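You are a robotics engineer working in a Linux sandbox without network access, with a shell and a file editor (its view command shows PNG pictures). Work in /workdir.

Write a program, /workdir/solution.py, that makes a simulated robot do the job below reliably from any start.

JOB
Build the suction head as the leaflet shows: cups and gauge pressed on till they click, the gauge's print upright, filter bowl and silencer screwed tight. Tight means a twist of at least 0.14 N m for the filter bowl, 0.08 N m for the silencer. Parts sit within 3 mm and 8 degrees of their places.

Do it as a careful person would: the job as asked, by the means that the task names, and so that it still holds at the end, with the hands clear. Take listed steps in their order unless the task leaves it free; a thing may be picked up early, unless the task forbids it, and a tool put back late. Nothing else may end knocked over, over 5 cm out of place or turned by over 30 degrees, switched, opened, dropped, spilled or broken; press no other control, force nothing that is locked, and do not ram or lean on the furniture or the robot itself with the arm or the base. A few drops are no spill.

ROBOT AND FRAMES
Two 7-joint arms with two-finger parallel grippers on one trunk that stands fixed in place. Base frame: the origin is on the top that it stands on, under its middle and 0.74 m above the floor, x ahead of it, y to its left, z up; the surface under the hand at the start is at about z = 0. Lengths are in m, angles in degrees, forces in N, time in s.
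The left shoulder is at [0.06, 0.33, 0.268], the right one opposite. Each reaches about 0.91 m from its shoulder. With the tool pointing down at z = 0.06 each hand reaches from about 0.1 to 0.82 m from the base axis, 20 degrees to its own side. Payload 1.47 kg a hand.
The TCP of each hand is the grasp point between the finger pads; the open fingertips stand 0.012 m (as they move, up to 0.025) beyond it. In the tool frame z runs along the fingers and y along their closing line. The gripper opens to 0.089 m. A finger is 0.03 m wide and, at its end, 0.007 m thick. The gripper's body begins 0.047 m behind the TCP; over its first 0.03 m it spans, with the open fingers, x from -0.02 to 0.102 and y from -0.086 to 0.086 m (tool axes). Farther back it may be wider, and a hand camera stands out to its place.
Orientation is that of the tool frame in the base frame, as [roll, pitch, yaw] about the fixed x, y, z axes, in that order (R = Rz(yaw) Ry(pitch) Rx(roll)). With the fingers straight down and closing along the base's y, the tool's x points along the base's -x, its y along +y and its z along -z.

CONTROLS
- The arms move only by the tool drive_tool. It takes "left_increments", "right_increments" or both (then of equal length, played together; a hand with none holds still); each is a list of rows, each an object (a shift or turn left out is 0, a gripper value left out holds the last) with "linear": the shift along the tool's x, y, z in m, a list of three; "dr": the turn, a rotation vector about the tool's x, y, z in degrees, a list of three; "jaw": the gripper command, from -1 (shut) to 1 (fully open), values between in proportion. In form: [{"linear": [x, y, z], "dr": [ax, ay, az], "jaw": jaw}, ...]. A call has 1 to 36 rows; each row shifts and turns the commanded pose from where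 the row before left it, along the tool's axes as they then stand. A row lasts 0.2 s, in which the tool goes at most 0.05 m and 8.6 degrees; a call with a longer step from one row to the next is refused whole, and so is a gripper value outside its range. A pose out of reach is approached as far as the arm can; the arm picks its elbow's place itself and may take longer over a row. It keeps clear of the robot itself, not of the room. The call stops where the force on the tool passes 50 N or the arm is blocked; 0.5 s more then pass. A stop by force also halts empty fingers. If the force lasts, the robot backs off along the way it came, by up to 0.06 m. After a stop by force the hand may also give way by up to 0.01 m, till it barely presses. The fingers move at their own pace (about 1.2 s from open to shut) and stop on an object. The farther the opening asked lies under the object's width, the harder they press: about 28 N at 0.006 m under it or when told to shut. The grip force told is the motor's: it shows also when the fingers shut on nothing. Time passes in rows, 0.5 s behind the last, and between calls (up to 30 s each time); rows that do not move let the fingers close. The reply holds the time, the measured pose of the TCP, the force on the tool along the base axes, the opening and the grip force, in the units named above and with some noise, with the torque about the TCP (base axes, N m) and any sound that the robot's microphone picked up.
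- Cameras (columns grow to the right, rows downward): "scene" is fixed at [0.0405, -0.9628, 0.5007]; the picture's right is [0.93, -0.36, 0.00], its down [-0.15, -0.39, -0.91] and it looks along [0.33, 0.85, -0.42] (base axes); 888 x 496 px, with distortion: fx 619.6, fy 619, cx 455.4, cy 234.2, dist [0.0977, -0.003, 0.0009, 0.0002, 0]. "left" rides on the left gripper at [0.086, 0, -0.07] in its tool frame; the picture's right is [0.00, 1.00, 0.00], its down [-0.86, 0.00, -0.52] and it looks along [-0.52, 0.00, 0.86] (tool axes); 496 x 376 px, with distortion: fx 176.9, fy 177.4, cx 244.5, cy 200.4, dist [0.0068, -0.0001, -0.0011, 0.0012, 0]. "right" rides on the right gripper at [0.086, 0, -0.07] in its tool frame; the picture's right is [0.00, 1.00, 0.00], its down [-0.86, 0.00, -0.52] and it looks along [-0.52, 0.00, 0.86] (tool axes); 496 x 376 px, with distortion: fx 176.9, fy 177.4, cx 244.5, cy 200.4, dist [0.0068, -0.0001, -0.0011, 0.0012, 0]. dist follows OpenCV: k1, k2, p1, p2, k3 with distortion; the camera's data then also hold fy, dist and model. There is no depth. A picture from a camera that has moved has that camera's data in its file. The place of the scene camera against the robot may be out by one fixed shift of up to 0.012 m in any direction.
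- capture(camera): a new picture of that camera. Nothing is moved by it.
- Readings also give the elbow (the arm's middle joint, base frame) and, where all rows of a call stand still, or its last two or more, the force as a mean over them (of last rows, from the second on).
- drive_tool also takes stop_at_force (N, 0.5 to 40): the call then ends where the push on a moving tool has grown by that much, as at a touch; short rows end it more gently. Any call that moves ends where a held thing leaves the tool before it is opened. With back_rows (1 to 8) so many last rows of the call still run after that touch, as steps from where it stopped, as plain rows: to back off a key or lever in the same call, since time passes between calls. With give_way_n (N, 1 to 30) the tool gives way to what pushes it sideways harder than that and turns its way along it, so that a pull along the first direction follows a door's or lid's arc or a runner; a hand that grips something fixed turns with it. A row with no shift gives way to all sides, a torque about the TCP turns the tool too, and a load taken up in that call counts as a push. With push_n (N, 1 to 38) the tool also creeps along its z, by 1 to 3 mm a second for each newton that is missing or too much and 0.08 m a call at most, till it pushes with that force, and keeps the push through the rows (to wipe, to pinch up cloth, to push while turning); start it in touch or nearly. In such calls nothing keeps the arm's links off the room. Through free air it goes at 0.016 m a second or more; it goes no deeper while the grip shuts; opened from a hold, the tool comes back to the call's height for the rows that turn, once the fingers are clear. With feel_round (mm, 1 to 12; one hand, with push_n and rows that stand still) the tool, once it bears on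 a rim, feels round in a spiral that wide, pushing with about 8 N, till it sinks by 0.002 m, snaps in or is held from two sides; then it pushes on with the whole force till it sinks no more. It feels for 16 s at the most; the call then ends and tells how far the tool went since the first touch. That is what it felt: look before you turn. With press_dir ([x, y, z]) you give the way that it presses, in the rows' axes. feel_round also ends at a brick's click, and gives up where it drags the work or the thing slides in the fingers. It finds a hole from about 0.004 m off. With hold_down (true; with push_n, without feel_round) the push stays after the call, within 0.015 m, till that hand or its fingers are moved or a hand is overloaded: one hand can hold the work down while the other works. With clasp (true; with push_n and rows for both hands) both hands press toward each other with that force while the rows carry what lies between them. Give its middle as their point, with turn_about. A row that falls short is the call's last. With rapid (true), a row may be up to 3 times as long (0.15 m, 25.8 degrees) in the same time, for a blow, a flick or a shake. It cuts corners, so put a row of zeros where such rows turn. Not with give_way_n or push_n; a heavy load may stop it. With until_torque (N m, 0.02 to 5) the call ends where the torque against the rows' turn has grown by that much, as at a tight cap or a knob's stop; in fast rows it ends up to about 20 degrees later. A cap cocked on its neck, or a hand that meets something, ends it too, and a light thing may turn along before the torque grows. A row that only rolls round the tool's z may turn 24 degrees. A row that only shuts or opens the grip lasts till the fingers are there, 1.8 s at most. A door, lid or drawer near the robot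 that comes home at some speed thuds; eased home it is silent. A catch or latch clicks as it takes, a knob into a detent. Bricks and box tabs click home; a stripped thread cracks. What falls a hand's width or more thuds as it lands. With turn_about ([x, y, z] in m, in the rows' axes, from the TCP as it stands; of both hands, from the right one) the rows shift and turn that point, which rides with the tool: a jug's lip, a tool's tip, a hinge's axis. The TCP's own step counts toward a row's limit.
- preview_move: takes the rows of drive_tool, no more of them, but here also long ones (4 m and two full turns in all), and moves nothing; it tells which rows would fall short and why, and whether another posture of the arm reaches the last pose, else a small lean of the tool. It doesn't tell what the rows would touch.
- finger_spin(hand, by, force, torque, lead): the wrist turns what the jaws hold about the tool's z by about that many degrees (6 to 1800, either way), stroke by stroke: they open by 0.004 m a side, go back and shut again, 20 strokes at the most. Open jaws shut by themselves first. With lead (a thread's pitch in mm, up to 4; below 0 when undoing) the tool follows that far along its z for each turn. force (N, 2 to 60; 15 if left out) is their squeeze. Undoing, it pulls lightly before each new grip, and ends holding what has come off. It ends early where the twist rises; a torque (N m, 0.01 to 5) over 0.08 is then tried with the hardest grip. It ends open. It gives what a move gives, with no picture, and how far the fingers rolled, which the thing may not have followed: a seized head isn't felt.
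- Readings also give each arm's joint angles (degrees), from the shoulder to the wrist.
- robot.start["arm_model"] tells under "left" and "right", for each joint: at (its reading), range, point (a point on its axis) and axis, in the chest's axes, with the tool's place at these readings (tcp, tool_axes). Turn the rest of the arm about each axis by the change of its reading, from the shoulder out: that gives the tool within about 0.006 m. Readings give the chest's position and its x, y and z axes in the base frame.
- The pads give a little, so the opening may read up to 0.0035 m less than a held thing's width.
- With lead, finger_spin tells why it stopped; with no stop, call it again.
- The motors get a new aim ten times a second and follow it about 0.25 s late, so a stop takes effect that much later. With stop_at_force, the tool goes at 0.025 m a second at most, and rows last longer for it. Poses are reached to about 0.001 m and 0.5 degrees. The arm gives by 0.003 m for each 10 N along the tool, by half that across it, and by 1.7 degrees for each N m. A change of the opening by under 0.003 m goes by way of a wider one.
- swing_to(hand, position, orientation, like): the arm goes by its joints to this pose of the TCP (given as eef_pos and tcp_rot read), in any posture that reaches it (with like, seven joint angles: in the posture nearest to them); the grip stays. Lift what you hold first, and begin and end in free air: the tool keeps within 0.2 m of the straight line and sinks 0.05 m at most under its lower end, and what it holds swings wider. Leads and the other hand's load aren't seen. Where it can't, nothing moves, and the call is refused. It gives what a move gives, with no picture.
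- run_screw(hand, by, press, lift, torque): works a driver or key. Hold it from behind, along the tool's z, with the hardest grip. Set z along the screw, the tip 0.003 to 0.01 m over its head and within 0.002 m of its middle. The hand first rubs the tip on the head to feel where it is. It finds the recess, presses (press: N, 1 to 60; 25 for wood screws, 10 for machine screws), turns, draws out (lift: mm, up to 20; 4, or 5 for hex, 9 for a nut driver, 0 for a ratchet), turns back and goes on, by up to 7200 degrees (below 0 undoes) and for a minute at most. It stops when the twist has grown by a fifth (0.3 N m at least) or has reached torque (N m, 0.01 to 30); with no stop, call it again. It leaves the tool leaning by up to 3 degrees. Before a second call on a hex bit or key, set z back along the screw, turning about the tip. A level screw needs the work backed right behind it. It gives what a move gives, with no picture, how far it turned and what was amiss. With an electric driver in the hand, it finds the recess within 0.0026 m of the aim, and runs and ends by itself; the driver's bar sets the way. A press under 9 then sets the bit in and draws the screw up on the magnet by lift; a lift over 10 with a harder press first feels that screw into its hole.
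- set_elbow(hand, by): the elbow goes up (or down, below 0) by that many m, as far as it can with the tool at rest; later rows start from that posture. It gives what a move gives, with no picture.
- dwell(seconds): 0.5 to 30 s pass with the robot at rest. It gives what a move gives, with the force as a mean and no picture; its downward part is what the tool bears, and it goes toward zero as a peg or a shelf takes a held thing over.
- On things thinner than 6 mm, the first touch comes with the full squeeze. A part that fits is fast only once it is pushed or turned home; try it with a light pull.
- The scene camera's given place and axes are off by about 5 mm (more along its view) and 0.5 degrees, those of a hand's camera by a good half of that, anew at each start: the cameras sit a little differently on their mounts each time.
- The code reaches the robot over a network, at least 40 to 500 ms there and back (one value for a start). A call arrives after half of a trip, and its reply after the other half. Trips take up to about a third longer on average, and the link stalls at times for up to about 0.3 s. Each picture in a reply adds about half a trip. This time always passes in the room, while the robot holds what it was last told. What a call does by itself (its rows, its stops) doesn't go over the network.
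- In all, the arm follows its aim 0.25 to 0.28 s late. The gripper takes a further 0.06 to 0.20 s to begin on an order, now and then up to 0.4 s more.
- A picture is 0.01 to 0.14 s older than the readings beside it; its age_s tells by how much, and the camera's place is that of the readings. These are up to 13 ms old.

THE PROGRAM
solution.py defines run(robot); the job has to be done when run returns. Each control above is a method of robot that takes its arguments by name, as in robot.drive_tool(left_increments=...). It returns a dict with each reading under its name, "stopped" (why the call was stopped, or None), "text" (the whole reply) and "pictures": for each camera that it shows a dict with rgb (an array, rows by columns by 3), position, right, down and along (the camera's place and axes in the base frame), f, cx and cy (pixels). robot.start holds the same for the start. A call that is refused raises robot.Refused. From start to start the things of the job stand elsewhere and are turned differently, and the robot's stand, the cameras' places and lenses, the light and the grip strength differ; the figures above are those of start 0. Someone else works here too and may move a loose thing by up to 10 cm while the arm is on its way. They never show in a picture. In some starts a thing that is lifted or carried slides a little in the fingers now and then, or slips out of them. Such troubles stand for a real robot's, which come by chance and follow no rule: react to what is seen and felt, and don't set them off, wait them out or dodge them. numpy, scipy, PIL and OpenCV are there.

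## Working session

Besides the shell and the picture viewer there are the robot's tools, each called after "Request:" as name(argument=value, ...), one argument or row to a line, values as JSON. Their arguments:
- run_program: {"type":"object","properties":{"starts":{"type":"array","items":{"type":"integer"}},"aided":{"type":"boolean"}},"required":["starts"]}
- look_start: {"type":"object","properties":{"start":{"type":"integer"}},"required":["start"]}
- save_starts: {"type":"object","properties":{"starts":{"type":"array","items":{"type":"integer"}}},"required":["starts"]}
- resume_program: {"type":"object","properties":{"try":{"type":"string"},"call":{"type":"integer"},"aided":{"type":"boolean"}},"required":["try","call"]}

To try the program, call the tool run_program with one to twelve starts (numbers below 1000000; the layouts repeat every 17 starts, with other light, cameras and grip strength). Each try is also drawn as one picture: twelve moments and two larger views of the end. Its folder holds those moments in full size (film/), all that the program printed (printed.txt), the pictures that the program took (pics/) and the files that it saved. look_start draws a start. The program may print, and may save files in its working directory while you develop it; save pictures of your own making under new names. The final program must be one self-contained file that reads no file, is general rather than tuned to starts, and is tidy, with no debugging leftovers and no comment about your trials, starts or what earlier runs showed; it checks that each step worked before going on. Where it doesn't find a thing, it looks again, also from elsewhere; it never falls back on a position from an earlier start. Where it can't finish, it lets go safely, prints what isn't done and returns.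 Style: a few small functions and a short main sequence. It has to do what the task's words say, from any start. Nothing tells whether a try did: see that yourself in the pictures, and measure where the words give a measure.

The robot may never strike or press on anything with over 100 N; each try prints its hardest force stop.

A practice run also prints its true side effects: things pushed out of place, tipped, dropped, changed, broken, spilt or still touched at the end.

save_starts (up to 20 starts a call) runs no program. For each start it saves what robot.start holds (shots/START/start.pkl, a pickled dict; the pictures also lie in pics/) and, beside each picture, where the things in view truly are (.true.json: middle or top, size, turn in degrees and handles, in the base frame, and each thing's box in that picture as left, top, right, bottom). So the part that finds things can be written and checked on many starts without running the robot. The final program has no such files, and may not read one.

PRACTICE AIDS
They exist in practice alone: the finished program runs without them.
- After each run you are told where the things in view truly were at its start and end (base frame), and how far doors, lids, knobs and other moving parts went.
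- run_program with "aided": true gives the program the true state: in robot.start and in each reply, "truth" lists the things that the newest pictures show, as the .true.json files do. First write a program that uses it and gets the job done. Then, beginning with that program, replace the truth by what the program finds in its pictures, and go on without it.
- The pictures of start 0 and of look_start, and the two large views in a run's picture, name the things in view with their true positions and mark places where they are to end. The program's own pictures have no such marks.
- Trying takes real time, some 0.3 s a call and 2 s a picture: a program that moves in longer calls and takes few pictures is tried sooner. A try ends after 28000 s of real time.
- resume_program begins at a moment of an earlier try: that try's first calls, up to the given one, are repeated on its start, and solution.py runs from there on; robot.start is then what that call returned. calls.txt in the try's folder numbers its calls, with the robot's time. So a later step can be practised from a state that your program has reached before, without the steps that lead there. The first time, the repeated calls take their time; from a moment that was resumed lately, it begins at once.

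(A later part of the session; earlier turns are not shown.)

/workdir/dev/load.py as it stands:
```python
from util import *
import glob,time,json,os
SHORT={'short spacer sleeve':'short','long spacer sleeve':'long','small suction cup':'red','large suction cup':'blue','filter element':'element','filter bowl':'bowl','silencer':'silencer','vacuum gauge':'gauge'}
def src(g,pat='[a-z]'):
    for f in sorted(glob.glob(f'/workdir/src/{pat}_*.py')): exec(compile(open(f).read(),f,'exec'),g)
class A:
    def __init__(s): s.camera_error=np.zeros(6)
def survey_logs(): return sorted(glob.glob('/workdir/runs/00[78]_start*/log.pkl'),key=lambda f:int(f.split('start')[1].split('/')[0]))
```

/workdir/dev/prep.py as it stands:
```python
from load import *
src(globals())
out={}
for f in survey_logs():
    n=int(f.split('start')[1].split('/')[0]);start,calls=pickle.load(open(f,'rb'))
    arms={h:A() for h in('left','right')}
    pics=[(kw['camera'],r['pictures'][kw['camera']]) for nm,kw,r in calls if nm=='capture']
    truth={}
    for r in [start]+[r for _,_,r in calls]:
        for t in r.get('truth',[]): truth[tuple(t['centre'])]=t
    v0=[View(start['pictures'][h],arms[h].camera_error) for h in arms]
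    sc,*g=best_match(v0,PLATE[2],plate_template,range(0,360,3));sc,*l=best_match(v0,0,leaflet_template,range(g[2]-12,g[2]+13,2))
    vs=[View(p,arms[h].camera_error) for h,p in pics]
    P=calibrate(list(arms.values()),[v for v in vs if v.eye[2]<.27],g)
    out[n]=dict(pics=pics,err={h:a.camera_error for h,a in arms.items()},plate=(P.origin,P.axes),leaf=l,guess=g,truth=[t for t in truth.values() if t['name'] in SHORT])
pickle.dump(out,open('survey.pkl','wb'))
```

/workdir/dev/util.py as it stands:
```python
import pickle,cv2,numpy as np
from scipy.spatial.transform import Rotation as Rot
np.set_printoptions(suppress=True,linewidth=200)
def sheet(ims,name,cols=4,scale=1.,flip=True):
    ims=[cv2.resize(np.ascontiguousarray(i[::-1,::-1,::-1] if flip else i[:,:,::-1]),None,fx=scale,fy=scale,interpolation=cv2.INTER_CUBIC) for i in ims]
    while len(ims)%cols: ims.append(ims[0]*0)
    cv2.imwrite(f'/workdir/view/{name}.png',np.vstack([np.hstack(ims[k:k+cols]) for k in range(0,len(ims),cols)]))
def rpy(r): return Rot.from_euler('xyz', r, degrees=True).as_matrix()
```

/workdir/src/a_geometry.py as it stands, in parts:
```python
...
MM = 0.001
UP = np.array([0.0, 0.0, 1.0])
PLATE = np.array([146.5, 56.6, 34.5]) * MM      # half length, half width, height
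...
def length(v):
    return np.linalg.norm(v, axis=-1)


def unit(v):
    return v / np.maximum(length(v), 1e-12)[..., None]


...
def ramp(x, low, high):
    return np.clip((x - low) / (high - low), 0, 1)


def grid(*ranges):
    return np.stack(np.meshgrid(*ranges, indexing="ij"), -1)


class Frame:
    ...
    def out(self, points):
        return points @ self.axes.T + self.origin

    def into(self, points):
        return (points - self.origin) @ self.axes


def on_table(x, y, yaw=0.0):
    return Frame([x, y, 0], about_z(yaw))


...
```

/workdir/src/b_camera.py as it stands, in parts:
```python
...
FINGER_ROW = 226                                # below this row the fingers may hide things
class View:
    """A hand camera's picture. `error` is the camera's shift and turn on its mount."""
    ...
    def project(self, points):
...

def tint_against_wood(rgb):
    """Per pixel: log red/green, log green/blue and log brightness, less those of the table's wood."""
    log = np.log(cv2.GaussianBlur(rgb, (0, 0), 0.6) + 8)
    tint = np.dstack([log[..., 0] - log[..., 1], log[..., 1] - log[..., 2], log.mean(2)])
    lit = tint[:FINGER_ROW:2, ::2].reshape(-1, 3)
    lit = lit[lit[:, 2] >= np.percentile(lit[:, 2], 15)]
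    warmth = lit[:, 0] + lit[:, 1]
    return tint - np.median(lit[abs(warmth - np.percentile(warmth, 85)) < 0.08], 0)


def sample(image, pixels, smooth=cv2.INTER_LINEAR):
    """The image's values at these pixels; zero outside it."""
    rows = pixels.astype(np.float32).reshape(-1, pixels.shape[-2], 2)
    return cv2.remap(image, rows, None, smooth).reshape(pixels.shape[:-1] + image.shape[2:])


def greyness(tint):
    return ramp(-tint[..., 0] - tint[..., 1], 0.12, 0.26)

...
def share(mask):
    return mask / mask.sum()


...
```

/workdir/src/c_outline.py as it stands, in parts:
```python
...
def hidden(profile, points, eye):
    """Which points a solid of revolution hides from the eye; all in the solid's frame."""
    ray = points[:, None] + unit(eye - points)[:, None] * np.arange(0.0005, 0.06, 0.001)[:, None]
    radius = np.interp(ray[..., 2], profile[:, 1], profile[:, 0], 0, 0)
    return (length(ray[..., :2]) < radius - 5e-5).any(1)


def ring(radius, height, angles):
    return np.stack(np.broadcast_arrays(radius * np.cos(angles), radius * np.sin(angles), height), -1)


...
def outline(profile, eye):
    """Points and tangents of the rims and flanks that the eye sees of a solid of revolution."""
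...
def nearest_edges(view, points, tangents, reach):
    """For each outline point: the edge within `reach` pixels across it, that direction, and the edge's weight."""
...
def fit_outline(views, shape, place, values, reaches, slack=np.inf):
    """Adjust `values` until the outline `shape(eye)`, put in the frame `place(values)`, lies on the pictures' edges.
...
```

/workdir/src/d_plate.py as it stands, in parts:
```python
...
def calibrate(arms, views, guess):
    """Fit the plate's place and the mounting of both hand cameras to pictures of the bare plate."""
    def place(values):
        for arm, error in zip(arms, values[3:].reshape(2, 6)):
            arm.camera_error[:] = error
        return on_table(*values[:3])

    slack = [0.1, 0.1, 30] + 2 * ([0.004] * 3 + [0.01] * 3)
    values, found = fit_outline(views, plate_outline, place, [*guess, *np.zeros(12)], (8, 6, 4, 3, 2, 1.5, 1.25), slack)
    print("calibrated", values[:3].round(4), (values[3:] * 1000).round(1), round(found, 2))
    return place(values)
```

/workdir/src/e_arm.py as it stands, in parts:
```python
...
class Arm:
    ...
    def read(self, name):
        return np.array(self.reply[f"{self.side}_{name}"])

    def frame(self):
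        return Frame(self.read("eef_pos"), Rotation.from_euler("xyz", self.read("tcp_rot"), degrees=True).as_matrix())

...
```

View /workdir/view/a.png

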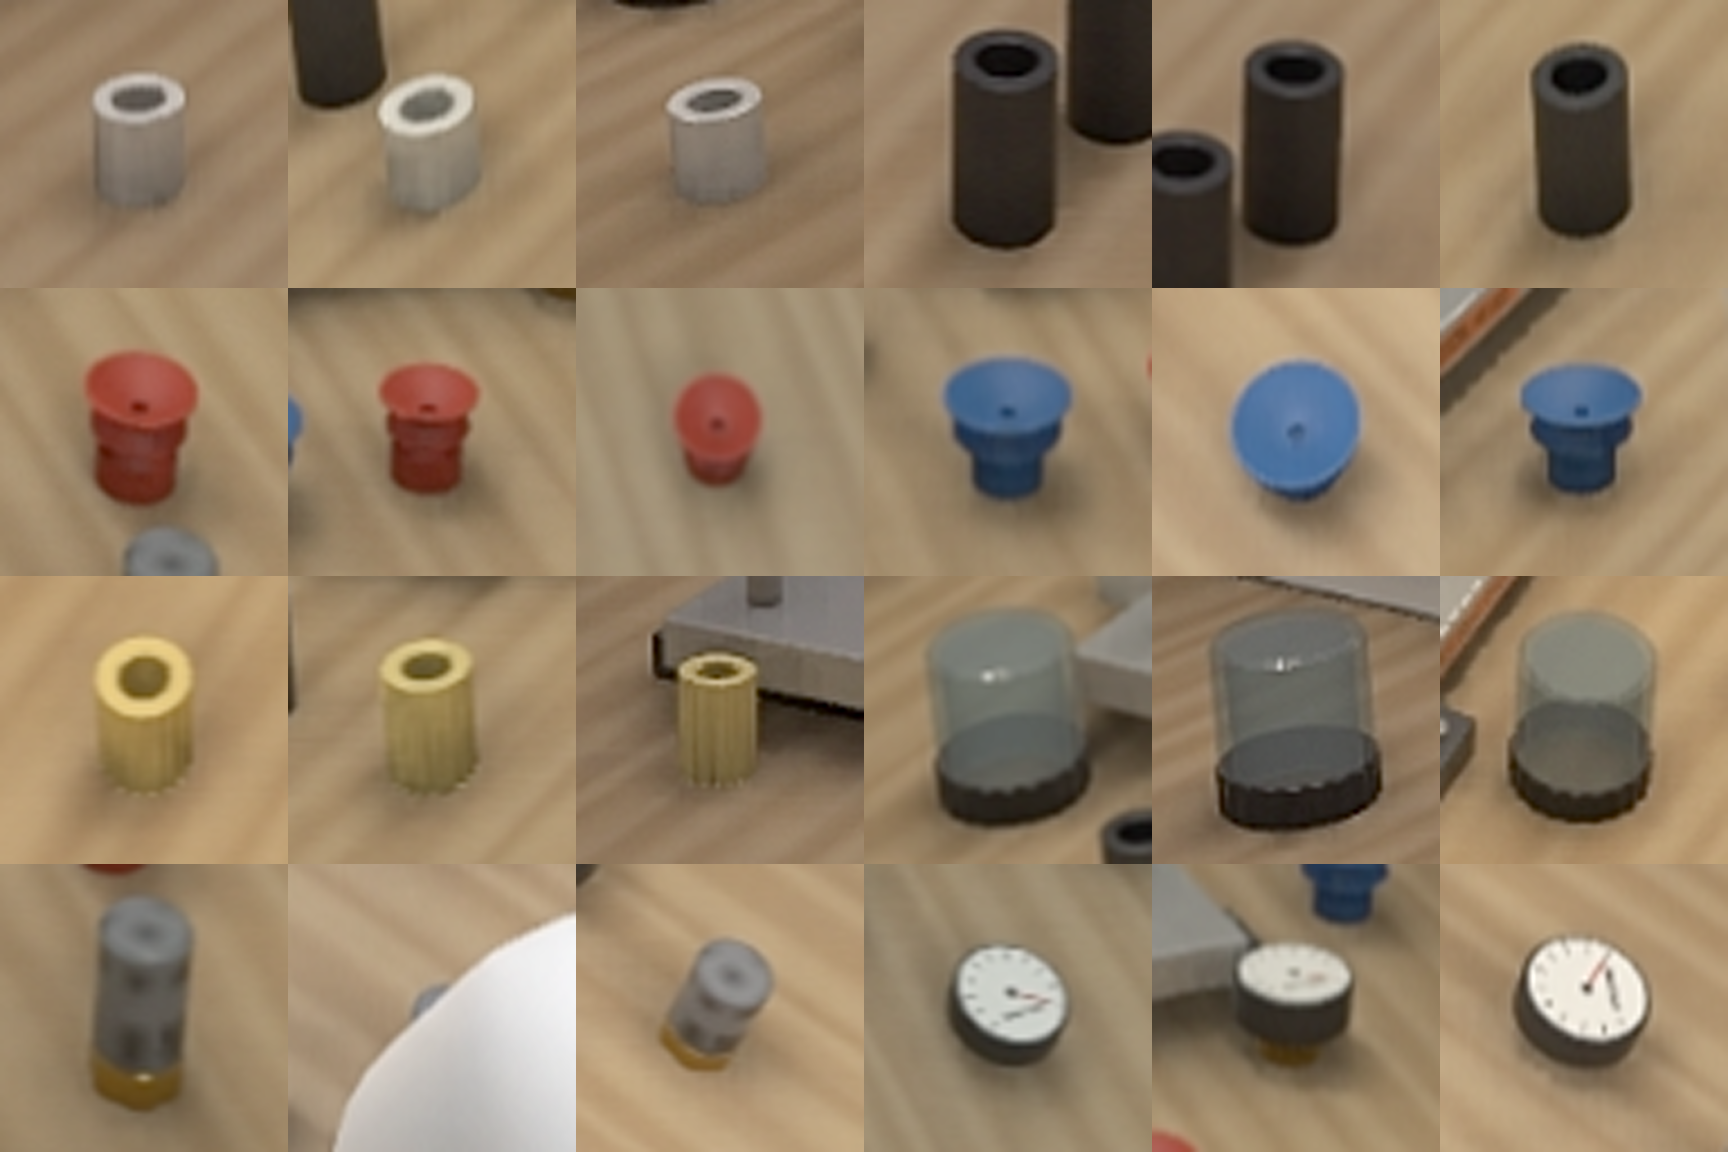

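```bash
cd /workdir/dev && python - <<'E'
import re
s=open('../src/b_camera.py').read()
old=s[s.index('def tint_against_wood'):s.index('def sample')]
new='''def tint_against_wood(rgb):
    """Per pixel: log red/green, log green/blue and log brightness, less those of the table's wood nearby."""
    log = np.log(cv2.GaussianBlur(rgb, (0, 0), 0.5) + 8)
    tint = np.dstack([log[..., 0] - log[..., 1], log[..., 1] - log[..., 2], log.mean(2)])
    lit = tint[:FINGER_ROW:2, ::2].reshape(-1, 3)
    lit = lit[lit[:, 2] >= np.percentile(lit[:, 2], 15)]
    warmth = lit[:, 0] + lit[:, 1]
    tint -= np.median(lit[abs(warmth - np.percentile(warmth, 85)) < 0.08], 0)
    wood = woodiness(tint)
    tint[..., 2] -= cv2.blur(wood * tint[..., 2], (61, 61)) / (cv2.blur(wood, (61, 61)) + 0.02)
    return tint


def woodiness(tint):
    return ramp(length(tint[..., :2]), 0.14, 0.07) * ramp(tint[..., 2], -0.9, -0.6)


'''
open('../src/b_camera.py','w').write(s.replace(old,new))
E
cat > prof.py <<'E'
from load import *
src(globals())
D=pickle.load(open('survey.pkl','rb'))
P=dict(short=[(10,0),(10,23),(6.2,23)],long=[(10,0),(10,37),(6.2,37)],red=[(10,0),(10,12),(12,17),(9.5,22),(14.5,29.5)],blue=[(10,0),(10,12),(15,17),(11,22),(18.5,29.5)],element=[(11,0),(11,33),(6,33)],
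bowl=[(21.3,0),(21.3,10),(20,10),(20,51)],silencer=[(11,0),(11,9),(10.3,9),(10.3,45)],gauge=[(9,0),(9,14),(19.5,14),(19.5,30),(18.3,30)])
V={n:[View(p,d['err'][h]) for h,p in d['pics']] for n,d in D.items()}
for name,k in SHORT.items():
    prof=np.array(P[k],float)*MM;inst=[]
    for n,d in D.items():
        for t in d['truth']:
            if t['name']!=name: continue
            X=np.array(t['centre']);vs=[v for v in V[n] if (lambda u:20<u[0]<476 and 20<u[1]<210)(v.project(X)) and length((X-v.eye)[:2])<.3]
            if len(vs)>1: inst.append([X[:2],X[:2],vs])
    inst=inst[:24]
    for it in range(3):
        rows=[]
        for I in inst:
            I[1],f=fit_outline(I[2],lambda e:outline(prof,e),lambda v:on_table(*v),I[1],(1.5,1.25));F=on_table(*I[1])
            for v in I[2]:
                pts,tan=outline(prof,F.into(v.eye));e,ac,w=nearest_edges(v,F.out(pts),tan,1.25)
                rz=np.c_[length(pts[:,:2]),pts[:,2]];W=np.zeros((len(pts),len(prof)))
                dd=length(rz[:,None]-prof);isr=dd.min(1)<1e-7;W[isr,dd.argmin(1)[isr]]=1
                for i in np.where(~isr)[0]:
                    j=np.searchsorted(prof[:,1],rz[i,1])-1;f_=(rz[i,1]-prof[j,1])/(prof[j+1,1]-prof[j,1]);W[i,j]=1-f_;W[i,j+1]=f_
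                u=v.project(F.out(pts));jr=((v.project(F.out(pts+unit(pts*[1,1,0])*1e-3))-u)*ac).sum(1);jz=((v.project(F.out(pts+UP*1e-3))-u)*ac).sum(1)
                rows.append(np.c_[W*jr[:,None],W*jz[:,None],((e-u)*ac).sum(1)]*w[:,None])
        R=np.vstack(rows);sol=least_squares(lambda x:np.r_[R[:,:-1]@x-R[:,-1],x*1.],np.zeros(2*len(prof)),loss='cauchy',f_scale=.3).x
        new=prof+sol.reshape(2,-1).T*MM;new[0,1]=0;new[:,1]=np.maximum.accumulate(new[:,1])
        for j in range(len(prof)-1):
            if prof[j,1]==prof[j+1,1]: new[j:j+2,1]=new[j:j+2,1].mean()
        prof=new
    er=np.array([I[1]-I[0] for I in inst])*1000
    print(k,len(inst),(prof*1000).round(1).tolist(),'xy err sd',er.std(0).round(2),'mean',er.mean(0).round(2),'max',abs(er).max().round(1))
E
time python prof.py
```

```text
short 24 [[10.7, 0.0], [10.9, 23.3], [6.4, 23.3]] xy err sd [0.7  0.68] mean [-0.04 -0.06] max 2.1
long 24 [[10.7, 0.0], [10.8, 37.0], [6.5, 37.0]] xy err sd [0.99 0.64] mean [-0.21 -0.05] max 2.2
red 24 [[10.8, 0.0], [10.9, 14.4], [12.8, 17.9], [13.6, 28.3], [14.8, 29.6]] xy err sd [0.92 1.04] mean [0.09 0.25] max 2.2
blue 24 [[10.8, 0.0], [11.0, 13.7], [16.2, 17.6], [10.7, 23.2], [18.9, 29.7]] xy err sd [0.98 1.02] mean [-0.22  0.07] max 2.9
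element 13 [[11.7, 0.0], [11.6, 33.3], [6.4, 33.3]] xy err sd [0.89 0.6 ] mean [-0.34 -0.1 ] max 1.8
bowl 15 [[22.0, 0.0], [22.1, 13.9], [21.7, 13.9], [19.9, 52.3]] xy err sd [0.81 0.87] mean [-0.56  0.25] max 2.4
silencer 16 [[11.0, 0.0], [10.7, 12.1], [10.6, 12.1], [11.0, 44.0]] xy err sd [0.76 0.79] mean [-0.08  0.04] max 1.6
gauge 15 [[10.4, 0.0], [9.0, 14.2], [19.6, 14.2], [18.1, 30.3], [18.1, 30.3]] xy err sd [1.11 0.91] mean [ 0.   -0.06] max 3.3
real	0m19.697s
user	0m19.756s
sys	0m1.071s
```

```bash
cd /workdir/dev && sed -i 's/\[v for v in vs if v.eye\[2\]<.27\]/vs/' prep.py && sed -i 's/print("calibrated", values\[:3\].round(4), (values\[3:\] \* 1000).round(1), round(found, 2))/print("calibrated", values[:3].round(4).tolist(), (values[3:] * 1000).round(1), round(found, 2))/' ../src/d_plate.py && time python prep.py && python prof.py
```

```text
calibrated [0.3702, 0.0302, 270.0679] [-0.1  1.8  3.5 -8.7  4.3 -6.1 -1.8 -0.1 -2.5 -3.1  1.   4.3] 0.59
calibrated [0.3701, -0.2701, 270.1082] [ 1.2  1.1  4.3  2.   2.6 -2.9 -0.4 -1.5 -2.3  2.6  0.9  2.4] 0.51
calibrated [0.3698, 0.0297, 269.9428] [ 1.  -2.4 -0.4  0.4  3.1 -3.6  1.1  1.3  7.6  0.2  1.4  1. ] 0.66
calibrated [0.3816, -0.0709, 315.0133] [-1.6 -4.  -1.9  3.8  0.6  0.8 -0.8 -0.9 -0.6 -2.4  3.7  2.3] 0.59
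calibrated [0.2697, 0.0799, 270.0457] [-2.8 -1.6 -2.9 -0.5  4.5 -0.2  1.2 -0.2  1.8 -1.7  1.2  0.4] 0.52
calibrated [0.2696, -0.0693, 269.876] [ 0.2 -0.3 -0.8  0.2 -2.2 -3.7 -3.3 -0.1 -2.  -1.3 -3.9 -0.2] 0.61
calibrated [0.3698, -0.1698, 270.0345] [ 0.5 -2.2  3.7 -1.  -0.4  2.9  3.9 -1.3 -2.  -4.2 -1.9  2.4] 0.55
calibrated [0.3196, -0.0197, 269.9327] [-0.9 -2.1  4.  -9.1 -2.2  1.  -4.   0.8 -0.9 -5.2 -2.7  1.4] 0.48
calibrated [0.3697, 0.1301, 270.0614] [ 4.4 -1.7  0.3 -6.1  2.3  0.7  0.8  1.  -0.7 -3.9  1.4 -5. ] 0.59
calibrated [0.37, -0.0702, 269.9908] [-1.7 -0.  -4.1  5.1 -0.  -1.3  2.4 -1.7  1.1 -2.8 -3.2  2.5] 0.49
calibrated [0.37, -0.0697, 270.127] [ 0.6  0.5  1.1 -1.   6.1 -3.4 -1.   2.  -7.3 -4.8  2.8  0.2] 0.61
calibrated [0.3696, -0.0697, 270.0521] [-0.9 -2.  -1.4 -2.8 -0.7 -0.9  0.2  1.6 -1.2 -1.7 -0.7 -2.4] 0.53
calibrated [0.3199, 0.0804, 270.0345] [-2.2 -0.1  2.1 -2.6  1.6 -7.2 -1.7 -0.9 -1.5  0.5  2.2 -3.9] 0.56
calibrated [0.3699, 0.0301, 270.1144] [-2.4  1.7  2.3 -0.2 -1.7  2.8  0.3  4.6 -3.4 -6.3 -0.8 -2.5] 0.67
calibrated [0.3702, 0.0306, 270.026] [ 1.8  3.4 -1.9  4.  -1.1  0.4 -0.2  1.7  4.7  2.6 -1.1 -7.2] 0.61
calibrated [0.3698, 0.0301, 270.1195] [-0.7  1.3 -0.9 -0.8 -2.2  2.5  1.3  0.2  3.  -3.3  1.4 -9.5] 0.64
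short 24 [[10.7, 0.0], [10.9, 23.3], [6.4, 23.3]] xy err sd [0.43 0.44] mean [-0.04 -0.  ] max 1.3
long 24 [[10.7, 0.0], [10.8, 37.0], [6.5, 37.0]] xy err sd [0.38 0.4 ] mean [-0.22 -0.01] max 1.0
red 24 [[10.7, 0.0], [11.0, 15.7], [12.8, 17.9], [14.0, 28.5], [14.8, 29.7]] xy err sd [0.49 0.52] mean [-0.07  0.08] max 1.2
blue 24 [[10.8, 0.0], [10.9, 13.4], [16.3, 17.5], [10.7, 22.5], [18.9, 29.6]] xy err sd [0.5  0.61] mean [-0.11 -0.05] max 1.6
element 13 [[11.7, 0.0], [11.7, 33.3], [6.4, 33.3]] xy err sd [0.44 0.38] mean [-0.15  0.  ] max 1.2
bowl 15 [[22.3, 0.0], [22.3, 14.2], [21.9, 14.2], [19.9, 52.3]] xy err sd [0.7  0.76] mean [-0.32  0.24] max 2.0
silencer 16 [[11.0, 0.0], [10.8, 12.3], [10.6, 12.3], [11.0, 44.1]] xy err sd [0.48 0.43] mean [-0.07  0.13] max 1.3
gauge 15 [[10.6, 0.0], [9.0, 14.2], [19.6, 14.2], [18.1, 30.2], [18.2, 30.2]] xy err sd [0.66 0.56] mean [-0.04  0.01] max 1.6
real	1m5.185s
user	1m32.386s
sys	0m0.268s
```

```bash
cd /workdir/dev && cat > col.py <<'E'
from load import *
src(globals())
D=pickle.load(open('survey.pkl','rb'))
P=dict(short=[(10.8,0),(10.8,23.2),(6.4,23.2)],long=[(10.8,0),(10.8,37.1),(6.4,37.1)],red=[(10.8,0),(10.8,13.5),(12.8,17.8),(9.5,22.5),(14.8,29.7)],blue=[(10.8,0),(10.8,13.5),(16.3,17.6),(10.7,22.5),(18.9,29.7)],element=[(11.7,0),(11.7,33.3),(6.4,33.3)],
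bowl=[(22.2,0),(22.2,13),(21.3,13),(20.3,52)],silencer=[(11,0),(11,9),(11,44.5)],gauge=[(10,0),(10,14.2),(19.6,14.2),(18.2,30.2)])
V={n:[View(p,d['err'][h]) for h,p in d['pics']] for n,d in D.items()}
for name,k in SHORT.items():
    prof=np.array(P[k],float)*MM;full=np.vstack([prof,[0,prof[-1,1]]]);S=[[] for _ in prof]
    for n,d in D.items():
        for t in d['truth']:
            if t['name']!=name: continue
            X=np.array(t['centre']);F=on_table(*X[:2])
            for v in V[n]:
                u=v.project(X)
                if not(20<u[0]<476 and 20<u[1]<210 and length((X-v.eye)[:2])<.27): continue
                eye=F.into(v.eye)
                for j,(a,b) in enumerate(zip(full,full[1:])):
                    pts=ring(*(a+b)/2,np.arange(16)*np.pi/8);pts=pts[~hidden(prof,pts,eye)]
                    if len(pts) and (a[1]==b[1] or length(eye[:2])>.08): S[j].append(np.median(sample(v.tint,v.project(F.out(pts))),0))
    for j,s in enumerate(S):
        if len(s)>10: print(k,j,len(s),*[np.percentile(np.array(s)[:,c],[5,50,95]).round(2) for c in range(3)])
E
python col.py
```

```text
short 0 83 [-0.11 -0.07 -0.04] [-0.17 -0.12 -0.09] [-0.35 -0.25 -0.09]
short 1 110 [-0.17 -0.16 -0.14] [-0.27 -0.24 -0.22] [0.38 0.5  0.58]
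short 2 110 [-0.16 -0.13 -0.05] [-0.21 -0.18 -0.07] [-1.06 -0.59 -0.4 ]
long 0 218 [-0.06 -0.02  0.01] [-0.14 -0.06 -0.01] [-1.28 -1.11 -0.84]
long 1 263 [-0.17 -0.14 -0.08] [-0.29 -0.25 -0.16] [-0.81 -0.62 -0.38]
long 2 263 [-0.2  -0.14  0.01] [-0.34 -0.28 -0.02] [-2.51 -2.2  -1.48]
red 0 97 [0.44 0.62 0.73] [0.   0.06 0.11] [-1.31 -1.11 -0.82]
red 1 77 [0.67 0.73 0.89] [-0.1  -0.02  0.08] [-1.4  -1.1  -0.87]
red 2 85 [0.68 0.76 0.93] [-0.12 -0.06  0.03] [-1.22 -0.83 -0.58]
red 3 34 [0.74 0.79 0.94] [-0.13 -0.09 -0.01] [-1.14 -0.75 -0.54]
red 4 116 [0.74 0.78 0.83] [-0.13 -0.11 -0.08] [-0.58 -0.5  -0.4 ]
blue 0 141 [-0.55 -0.44 -0.23] [-0.69 -0.63 -0.42] [-1.41 -1.13 -0.72]
blue 2 123 [-0.7  -0.6  -0.54] [-0.8  -0.73 -0.69] [-1.23 -0.76 -0.42]
blue 4 236 [-0.68 -0.63 -0.59] [-0.76 -0.74 -0.71] [-0.4  -0.32 -0.22]
element 0 59 [-0.03  0.01  0.04] [0.2  0.26 0.33] [-0.62 -0.39 -0.25]
element 1 69 [-0.08 -0.07 -0.06] [0.12 0.17 0.21] [0.21 0.33 0.42]
element 2 69 [-0.02  0.02  0.09] [0.29 0.53 0.95] [-1.33 -0.84 -0.63]
bowl 0 46 [-0.07 -0.    0.03] [-0.14 -0.03  0.04] [-1.47 -1.13 -0.54]
bowl 1 55 [-0.12 -0.09 -0.04] [-0.19 -0.13 -0.08] [-1.1  -0.8  -0.39]
bowl 2 46 [-0.18 -0.16 -0.13] [-0.23 -0.2  -0.16] [-0.59 -0.45 -0.3 ]
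bowl 3 56 [-0.26 -0.23 -0.2 ] [-0.3  -0.28 -0.25] [-0.15 -0.02  0.58]
silencer 0 52 [-0.04  0.09  0.15] [-0.11  0.19  0.41] [-0.82 -0.63 -0.22]
silencer 1 52 [-0.11 -0.07 -0.03] [-0.22 -0.15 -0.08] [-0.73 -0.55 -0.35]
silencer 2 68 [-0.2  -0.19 -0.17] [-0.32 -0.31 -0.3 ] [-0.1  -0.02  0.12]
gauge 2 50 [-0.07 -0.03 -0.  ] [-0.14 -0.1  -0.03] [-1.22 -1.11 -0.74]
gauge 3 59 [-0.2  -0.17 -0.16] [-0.29 -0.26 -0.24] [0.56 0.62 0.69]
```

```bash
cd /workdir/src && cat > d2_parts.py <<'E'
E
rm d2_parts.py; cat > g_parts.py <<'E'
# ---------------------------------------------------------------- the parts

# A paint's tint against wood: on a face that stands, and on one that looks up.
WHITE = (-0.07, -0.12, -0.25), (-0.16, -0.24, 0.5)
BLACK = (-0.02, -0.07, -1.1), (-0.14, -0.25, -0.62)
RED = (0.7, 0.0, -1.0), (0.78, -0.11, -0.5)
BLUE = (-0.5, -0.66, -1.0), (-0.63, -0.74, -0.32)
YELLOW = (0.01, 0.26, -0.4), (-0.07, 0.17, 0.33)
GLASS = (-0.16, -0.2, -0.45), (-0.23, -0.28, 0.0)
GREY = (-0.07, -0.15, -0.55), (-0.19, -0.31, 0.0)
BRASS = (0.09, 0.25, -0.63), (0.05, 0.45, -0.1)


class Kind:
    """A solid of revolution: radius and height (mm) from the foot up, and the paint between each two of them."""

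    def __init__(self, name, profile, paints):
        self.name, self.profile, self.paints = name, np.array(profile) * MM, np.array(paints)
        self.radius, self.height = self.profile.max(0)

    def outline(self, eye):
        return outline(self.profile, eye)


SHORT_SLEEVE = Kind("short sleeve", [(10.8, 0), (10.8, 23.2), (6.4, 23.2)], [WHITE] * 2)
LONG_SLEEVE = Kind("long sleeve", [(10.8, 0), (10.8, 37.1), (6.4, 37.1)], [BLACK] * 2)
SMALL_CUP = Kind("small cup", [(10.8, 0), (10.8, 13.5), (12.8, 17.8), (9.5, 22.5), (14.8, 29.7), (0, 29.7)], [RED] * 5)
LARGE_CUP = Kind("large cup", [(10.8, 0), (10.8, 13.5), (16.3, 17.6), (10.7, 22.5), (18.9, 29.7), (0, 29.7)], [BLUE] * 5)
ELEMENT = Kind("filter element", [(11.7, 0), (11.7, 33.3), (6.4, 33.3)], [YELLOW] * 2)
BOWL = Kind("filter bowl", [(22.2, 0), (22, 13), (20.3, 52), (0, 52)], [BLACK, GLASS, GLASS])
SILENCER = Kind("silencer", [(11, 0), (11, 9), (11, 44.5), (0, 44.5)], [BRASS, GREY, GREY])
GAUGE = Kind("gauge", [(10, 0), (10, 14.2), (19.6, 14.2), (18.2, 30.2), (0, 30.2)], [BRASS, BLACK, BLACK, WHITE])
KINDS = SHORT_SLEEVE, LONG_SLEEVE, SMALL_CUP, LARGE_CUP, ELEMENT, BOWL, SILENCER, GAUGE


def likeness(tint, paint):
    spread = 0.06 + 0.15 * length(paint[..., :2])
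    return np.exp(-0.5 * (length((tint - paint)[..., :2]) / spread) ** 2 - 0.5 * ((tint - paint)[..., 2] / 0.33) ** 2)


def paint_match(view, kind, frame):
    """How well the picture shows this kind's paints where a part in this frame would be, from 0 to 1."""
    eye, angles, total = frame.into(view.eye), np.arange(48) * np.pi / 24, np.zeros(2)
    for low, high, (shaded, lit) in zip(kind.profile, kind.profile[1:], kind.paints):
        r, z = (low + (high - low) * np.resize([0.3, 0.5, 0.7], 48)[:, None]).T
        points, normals = ring(r, z, angles), ring(high[1] - low[1], low[0] - high[0], angles)
        area = r * np.maximum((normals * unit(eye - points)).sum(1), 0) * ~hidden(kind.profile, points, eye)
        paint = shaded + (lit - shaded) * np.maximum(unit(normals) @ frame.axes[2], 0)[:, None]
        total += likeness(sample(view.tint, view.project(frame.out(points))), paint) @ area, area.sum()
    return total[0] / total[1]


def disc(radius, step):
    return length(grid(*[np.arange(-16, 17) * step] * 2)) < radius


def likely_spots(view, kind):
    """Places on the table over which the picture shows something like the top of a standing part."""
    step = 0.002
    spots = grid(*[np.arange(-0.3, 0.3, step)] * 2, [0])[:, :, 0] + [*view.eye[:2], kind.height]
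    like = sample(likeness(view.tint, kind.paints[-1, 1]).astype(np.float32), view.project(spots))
    face = disc(kind.profile[-2, 0] - MM, step) & ~disc(kind.profile[-1, 0], step)
    around = disc(kind.radius + 0.008, step) & ~disc(kind.radius + 0.002, step)
    score = cv2.filter2D(like, -1, share(face) - share(around))
    return spots[(score > 0.2) & (score == cv2.dilate(score, np.ones((9, 9))))]


E
cd ../dev && cat > det.py <<'E'
from load import *
src(globals())
D=pickle.load(open('survey.pkl','rb'))
K=dict(zip(SHORT,KINDS));R=[];ims=[];miss={}
t0=time.time();nv=0
for n,d in D.items():
    P=Frame(*d['plate']);Lf=on_table(*d['leaf'])
    for h,p in d['pics']:
        v=View(p,d['err'][h]);nv+=1
        for name,k in K.items():
            T=np.array([t['centre'][:2] for t in d['truth'] if t['name']==name]).reshape(-1,2);hit=set()
            for s in likely_spots(v,k):
                if (abs(P.into(s))[:2]<PLATE[:2]+k.radius).all(): continue
                u,w,_=Lf.into(s)
                if abs(u)<.21 and w>0: continue
                c0=paint_match(v,k,on_table(*s[:2]))
                xy,f=fit_outline([v],k.outline,lambda q:on_table(*q),s[:2],(3,1.5),.005);c=paint_match(v,k,on_table(*xy))
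                e=length(T-xy).min() if len(T) else 1
                if e<.006: hit.add(length(T-xy).argmin())
                R.append((k.name,n,e,f,c,c0,length(xy-v.eye[:2]),*v.project(s),cv2.getRectSubPix(v.rgb,(52,52),tuple(map(float,v.project(s))))))
            for i,x in enumerate(T):
                u=v.project(np.array([*x,.02]))
                if i not in hit and 15<u[0]<481 and 15<u[1]<215 and length(x-v.eye[:2])<.28: miss.setdefault(k.name,[]).append(cv2.getRectSubPix(v.rgb,(52,52),tuple(map(float,u))))
print((time.time()-t0)/nv,'s per view')
pickle.dump(R,open('det.pkl','wb'));z=np.zeros((52,52,3))
for k in KINDS:
    a=[r for r in R if r[0]==k.name];t=[r for r in a if r[2]<.006];f=sorted([r for r in a if r[2]>=.006],key=lambda r:-r[3]*r[4]);t.sort(key=lambda r:r[3]*r[4])
    print(k.name,'true',len(t),'edge',np.percentile([r[3] for r in t],[2,10,50]).round(2),'paint',np.percentile([r[4] for r in t],[2,10,50]).round(2),'prod',np.percentile([r[3]*r[4] for r in t],[2,10,50]).round(2),'err',np.percentile([r[2]*1e3 for r in t],[50,95]).round(1),'miss',len(miss.get(k.name,[])),'| false',len(f),[(round(float(r[3]),2),round(float(r[4]),2)) for r in f[:5]])
    ims+=([r[-1] for r in t[:4]]+[z]+([r[-1] for r in f[:6]]+[z]*6)[:6]+[z]+(miss.get(k.name,[])+[z]*5)[:5])
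sheet([i.astype(np.uint8) for i in ims],'a',17,2.2)
E
python det.py
```

```text
0.5001096234855239 s per view
short sleeve true 200 edge [0.33 0.73 0.85] paint [0.45 0.71 0.84] prod [0.2  0.53 0.72] err [0.6 1.7] miss 0 | false 2772 [(0.42, 0.85), (0.48, 0.71), (0.58, 0.57), (0.41, 0.79), (0.5, 0.62)]
long sleeve true 451 edge [0.49 0.72 0.89] paint [0.19 0.32 0.52] prod [0.14 0.24 0.46] err [0.8 1.7] miss 0 | false 1590 [(0.54, 0.54), (0.74, 0.39), (0.7, 0.4), (0.61, 0.46), (0.68, 0.4)]
small cup true 192 edge [0.55 0.63 0.71] paint [0.49 0.57 0.7 ] prod [0.3  0.37 0.49] err [0.7 1.9] miss 0 | false 9 [(0.57, 0.48), (0.39, 0.47), (0.4, 0.34), (0.37, 0.34), (0.5, 0.22)]
large cup true 400 edge [0.48 0.58 0.71] paint [0.46 0.6  0.77] prod [0.2  0.39 0.53] err [0.8 2.2] miss 0 | false 28 [(0.46, 0.5), (0.45, 0.49), (0.49, 0.43), (0.46, 0.44), (0.47, 0.42)]
filter element true 122 edge [0.42 0.75 0.86] paint [0.4  0.53 0.79] prod [0.2  0.4  0.67] err [0.6 1.4] miss 0 | false 3 [(0.31, 0.2), (0.13, 0.33), (0.19, 0.17)]
filter bowl true 89 edge [0.4  0.47 0.59] paint [0.57 0.61 0.75] prod [0.26 0.32 0.43] err [1.2 3.4] miss 5 | false 742 [(0.57, 0.51), (0.5, 0.54), (0.37, 0.7), (0.37, 0.67), (0.48, 0.51)]
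silencer true 107 edge [0.37 0.55 0.71] paint [0.36 0.5  0.66] prod [0.18 0.29 0.5 ] err [0.7 2.1] miss 1 | false 2038 [(0.59, 0.71), (0.55, 0.71), (0.6, 0.59), (0.55, 0.64), (0.5, 0.69)]
gauge true 108 edge [0.44 0.62 0.74] paint [0.51 0.62 0.74] prod [0.23 0.44 0.53] err [0.8 1.9] miss 0 | false 1862 [(0.46, 0.78), (0.62, 0.57), (0.6, 0.59), (0.51, 0.6), (0.51, 0.58)]
```

View /workdir/view/a.png

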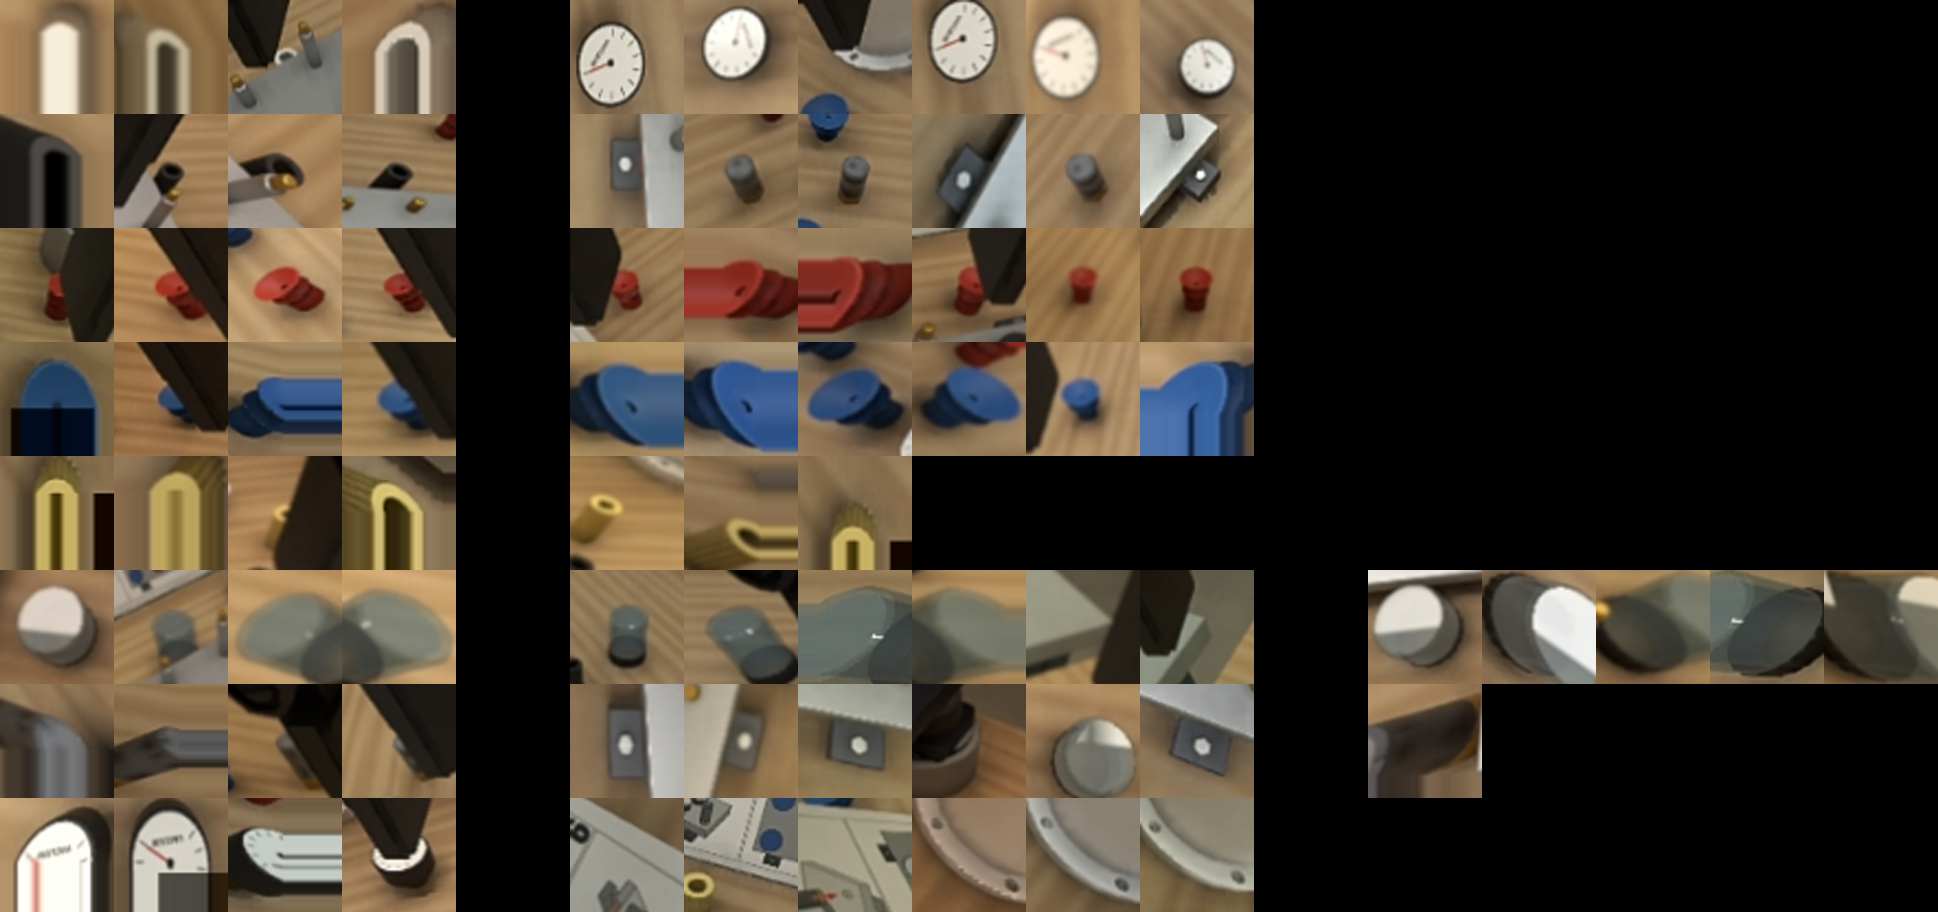

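```bash
cd /workdir/dev && cat > t2.py <<'E'
from load import *
src(globals())
a=np.arcsin(.5168);MR=np.array([[0,1,0],[-np.cos(a),0,-np.sin(a)],[-np.sin(a),0,np.cos(a)]]).T
for f in survey_logs()[:7]+['/workdir/runs/007_start13/log.pkl']:
    start,calls=pickle.load(open(f,'rb'));last=start;o={'left':[],'right':[]}
    for nm,kw,r in calls:
        if nm=='drive_tool': last=r
        if nm=='capture':
            h=kw['camera'];p=r['pictures'][h];R=rpy(last[h+'_tcp_rot']);C=np.c_[p['right'],p['down'],p['along']]
            o[h].append(np.r_[(np.array(p['position'])-last[h+'_eef_pos'])@R*1000,Rot.from_matrix(R.T@C@MR.T).as_rotvec()*1000])
    for h in o:
        p=start['pictures'][h];R=rpy(start[h+'_tcp_rot'])
        print(f[-18:-8],h,np.mean(o[h],0).round(1),np.std(o[h],0).round(2),((np.array(p['position'])-start[h+'_eef_pos'])@R*1000).round(1))
print(np.round(o['left'],1))
print([r['text'] for nm,kw,r in calls if nm=='preview_move'][:2], sum(nm=='preview_move' for nm,_,_ in calls))
E
python t2.py
```

```text
008_start1 left [ 86.2  -0.2 -69.5  -0.6  -0.1  -0.5] [0.38 0.38 0.16 1.11 1.39 0.62] [ 86.6   0.5 -69.5]
008_start1 right [ 86.3  -0.2 -70.4   1.   -0.   -0.6] [0.24 0.33 0.13 1.62 1.46 0.42] [ 85.9  -0.6 -70.5]
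007_start2 left [ 86.4   0.3 -69.6   0.5  -0.    1.2] [0.22 0.24 0.13 0.74 0.56 0.76] [ 86.3   0.1 -69.8]
007_start2 right [ 86.5   0.1 -70.5  -0.   -0.1   1.5] [0.31 0.28 0.24 0.75 0.6  0.53] [ 85.9  -0.2 -70.2]
008_start3 left [ 86.4   0.1 -69.6  -0.1  -0.7   0. ] [0.27 0.35 0.21 1.22 1.22 0.49] [ 85.9   0.  -69.6]
008_start3 right [ 86.3   0.2 -70.5   0.2   0.2   0.2] [0.29 0.4  0.14 1.05 0.95 0.45] [ 87.   -0.2 -70.4]
007_start4 left [ 86.1   0.1 -69.7  -0.2   0.   -0.8] [0.29 0.3  0.15 0.63 0.88 0.61] [ 86.3   0.2 -69.6]
007_start4 right [ 86.3   0.2 -70.4   0.4  -0.7  -1. ] [0.34 0.21 0.12 0.74 0.6  0.54] [ 86.2  -0.2 -70.3]
007_start5 left [ 86.2   0.2 -69.4  -0.4  -0.5  -0.8] [0.28 0.19 0.09 0.53 0.62 0.71] [ 86.3  -0.2 -69.7]
007_start5 right [ 86.4   0.1 -70.5   0.4  -0.6  -1.5] [0.35 0.45 0.14 0.82 0.69 1.06] [ 85.9   0.2 -70.5]
008_start6 left [ 86.2   0.1 -69.6   0.5  -0.6   0.5] [0.45 0.43 0.13 2.29 1.9  0.72] [ 85.6  -0.5 -69.4]
008_start6 right [ 86.2  -0.3 -70.4   1.3  -0.3   0.4] [0.4  0.23 0.14 1.58 1.82 0.7 ] [ 86.7  -0.  -70.6]
008_start7 left [ 86.2  -0.2 -69.6   0.3  -0.4  -0.4] [0.31 0.21 0.12 1.03 0.51 0.64] [ 86.5   0.2 -69.4]
008_start7 right [ 86.4   0.1 -70.4   0.6  -0.5  -0.1] [0.26 0.23 0.18 0.53 0.8  0.66] [ 85.8  -0.3 -70.3]
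07_start13 left [ 86.   -0.2 -69.8   0.1  -0.4   0.2] [0.31 0.38 0.18 0.48 0.58 0.7 ] [ 86.2   0.7 -69.6]
07_start13 right [ 86.2  -0.1 -70.4  -0.2   0.    0. ] [0.29 0.31 0.18 0.52 0.69 0.62] [ 86.1  -0.3 -70.5]
[[ 86.2   0.7 -69.7   0.3  -0.5  -0.1]
 [ 85.8   0.2 -69.6   0.5  -1.7   0.8]
 [ 86.2  -0.6 -69.6  -0.3  -0.7   0.1]
 [ 86.4  -0.3 -69.9   0.9  -0.2   0.6]
 [ 86.3  -0.1 -69.8   0.   -0.2   1.9]
 [ 85.4  -0.1 -69.9   0.7  -0.7  -0.2]
 [ 86.4  -0.4 -70.   -0.3  -0.5   0. ]
 [ 85.7  -0.6 -69.9  -0.5   0.5   0.3]
 [ 86.   -0.4 -69.8  -0.5   0.2  -0.7]
 [ 86.    0.1 -69.5   0.2  -0.   -0.4]]
['every row is in reach', 'every row is in reach'] 20
```

```bash
cd /workdir/dev && cat > t3.py <<'E'
from load import *
C=pickle.load(open('../runs/005_start0/calls.pkl','rb'))
on=False
for i,(n,kw,r) in enumerate(C):
    if 'right_increments' in kw and len(kw)>1 and r['clock']<290:
        rows=kw['right_increments'];print(i,r['clock'],len(rows),round(sum(x.get('linear',[0,0,0])[2] for x in rows)*1000,1),{k:v for k,v in kw.items() if k!='right_increments'},r['right_eef_pos'],r['right_contact_force'],r.get('right_mean force'),r['right_width'],r.get('heard'),(r['stopped'] or '')[:60],[l[:110] for l in r['text'].split('\n') if not l.startswith(('left_','right_','chest','clock','heard','stopped')) and 'joints allow' not in l])
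E
python t3.py
```

```text
99 158.9 4 19.1 {'stop_at_force': 5} [0.4051, -0.0149, 0.087] [0.9, -1.9, -2.2] None 0.0296 snap stopped in row 4 (right hand): the force on the tool changed []
100 160.7 5 0 {'push_n': 8} [0.4051, -0.0149, 0.087] [-0.6, -5.2, 7.0] [-1.66, -5.31, 7.86] 0.0296 None  []
101 162.4 5 0 {'push_n': 14} [0.4051, -0.0149, 0.087] [-5.2, -7.0, 14.2] [-3.96, -7.13, 13.86] 0.0296 None  []
102 164.1 5 0 {'push_n': 20} [0.4059, -0.0146, 0.0836] [-5.1, -8.9, 17.0] [-5.09, -8.41, 17.15] 0.0296 None  []
103 165.8 5 0 {'push_n': 28} [0.4069, -0.0146, 0.0702] [-2.6, -7.6, 17.6] [-2.32, -6.78, 16.44] 0.0266 None  []
104 166.8 4 -4.0 {'stop_at_force': 4} [0.4068, -0.0147, 0.0703] [2.6, -1.4, 0.4] None 0.0266 None stopped in row 2 (right hand): the force on the tool changed []
117 186.3 4 20.9 {'stop_at_force': 5} [0.3362, -0.015, 0.0964] [-2.3, 1.3, 2.3] None 0.03 snap stopped in row 4 (right hand): the force on the tool changed []
118 188.0 5 0 {'push_n': 8} [0.3362, -0.015, 0.0964] [-4.2, 0.4, 7.6] [-3.93, 0.56, 7.28] 0.03 None  []
119 189.8 5 0 {'push_n': 14} [0.3362, -0.015, 0.0963] [-6.8, -2.3, 13.7] [-5.85, -1.96, 13.48] 0.03 None  []
120 191.5 5 0 {'push_n': 20} [0.3376, -0.0147, 0.0923] [-3.5, -4.8, 16.9] [-5.91, -3.93, 16.88] 0.03 None  []
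121 193.2 5 0 {'push_n': 28} [0.3397, -0.015, 0.0796] [-0.9, -3.1, 15.7] [-2.64, -4.02, 17.15] 0.0304 None  []
122 194.3 4 -4.0 {'stop_at_force': 4} [0.3397, -0.0151, 0.0794] [-1.3, 0.0, 4.0] None 0.0293 None stopped in row 2 (right hand): the force on the tool changed []
137 212.7 4 20.0 {'stop_at_force': 5} [0.4053, -0.0819, 0.1011] [1.5, 1.4, -0.5] None 0.0367 snap stopped in row 4 (right hand): the force on the tool changed []
138 214.4 5 0 {'push_n': 8} [0.4054, -0.0818, 0.101] [-0.9, -3.5, 8.9] [-1.75, -2.65, 8.51] 0.0367 None  []
139 216.1 5 0 {'push_n': 14} [0.4054, -0.0818, 0.101] [-2.5, -4.5, 12.4] [-4.13, -4.48, 13.59] 0.0367 None  []
140 217.8 5 0 {'push_n': 20} [0.4061, -0.0819, 0.0976] [-3.9, -4.5, 16.7] [-4.62, -5.21, 17.04] 0.0367 None  []
141 219.5 5 0 {'push_n': 28} [0.4073, -0.0818, 0.0825] [-1.1, -3.1, 13.9] [-1.64, -4.14, 14.72] 0.0367 None  []
142 220.7 4 -4.0 {'stop_at_force': 4} [0.4073, -0.082, 0.0836] [2.7, 1.4, 0.0] None 0.0343 None stopped in row 2 (right hand): the force on the tool changed []
159 242.2 4 18.7 {'stop_at_force': 5} [0.4051, 0.0551, 0.1191] [-1.0, -0.5, 0.5] None 0.0375 None stopped in row 3 (right hand): the force on the tool changed []
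160 249.8 5 0 {'push_n': 8, 'feel_round': 4} [0.4078, 0.0536, 0.1092] [-0.8, -0.4, 1.3] [-0.48, -0.03, 6.68] 0.0371 None stopped in row 5 (right hand): it sank and bears again, or i ['the right tool went since the first touch: [0.0021, -0.0018, -0.0098]']
161 251.6 5 0 {'push_n': 8} [0.4082, 0.0538, 0.1089] [-2.1, -1.4, 6.9] [-2.69, -1.56, 7.16] 0.0371 None  []
162 253.3 5 0 {'push_n': 14} [0.4085, 0.0554, 0.1081] [-4.2, -3.0, 13.7] [-3.96, -2.86, 12.05] 0.0368 None  []
163 255.0 5 0 {'push_n': 20} [0.409, 0.0559, 0.107] [-4.5, -2.3, 19.1] [-4.92, -3.1, 18.35] 0.0368 None  []
164 256.7 5 0 {'push_n': 28} [0.4104, 0.0559, 0.0987] [-3.6, -3.8, 22.7] [-4.05, -3.57, 20.94] 0.0361 None  []
165 257.8 4 -4.0 {'stop_at_force': 4} [0.4102, 0.0557, 0.0987] [-0.4, -0.9, 1.4] None 0.0361 None stopped in row 2 (right hand): the force on the tool changed []
182 277.4 4 50.7 {'stop_at_force': 5} [0.3981, -0.1508, 0.097] [-0.1, 0.3, -0.2] None 0.0437 None stopped in row 4 (right hand): the force on the tool changed []
183 279.2 5 0 {'push_n': 6} [0.3981, -0.1511, 0.0943] [-4.4, -4.1, 7.9] [-2.12, -3.0, 4.92] 0.0437 None  []
```

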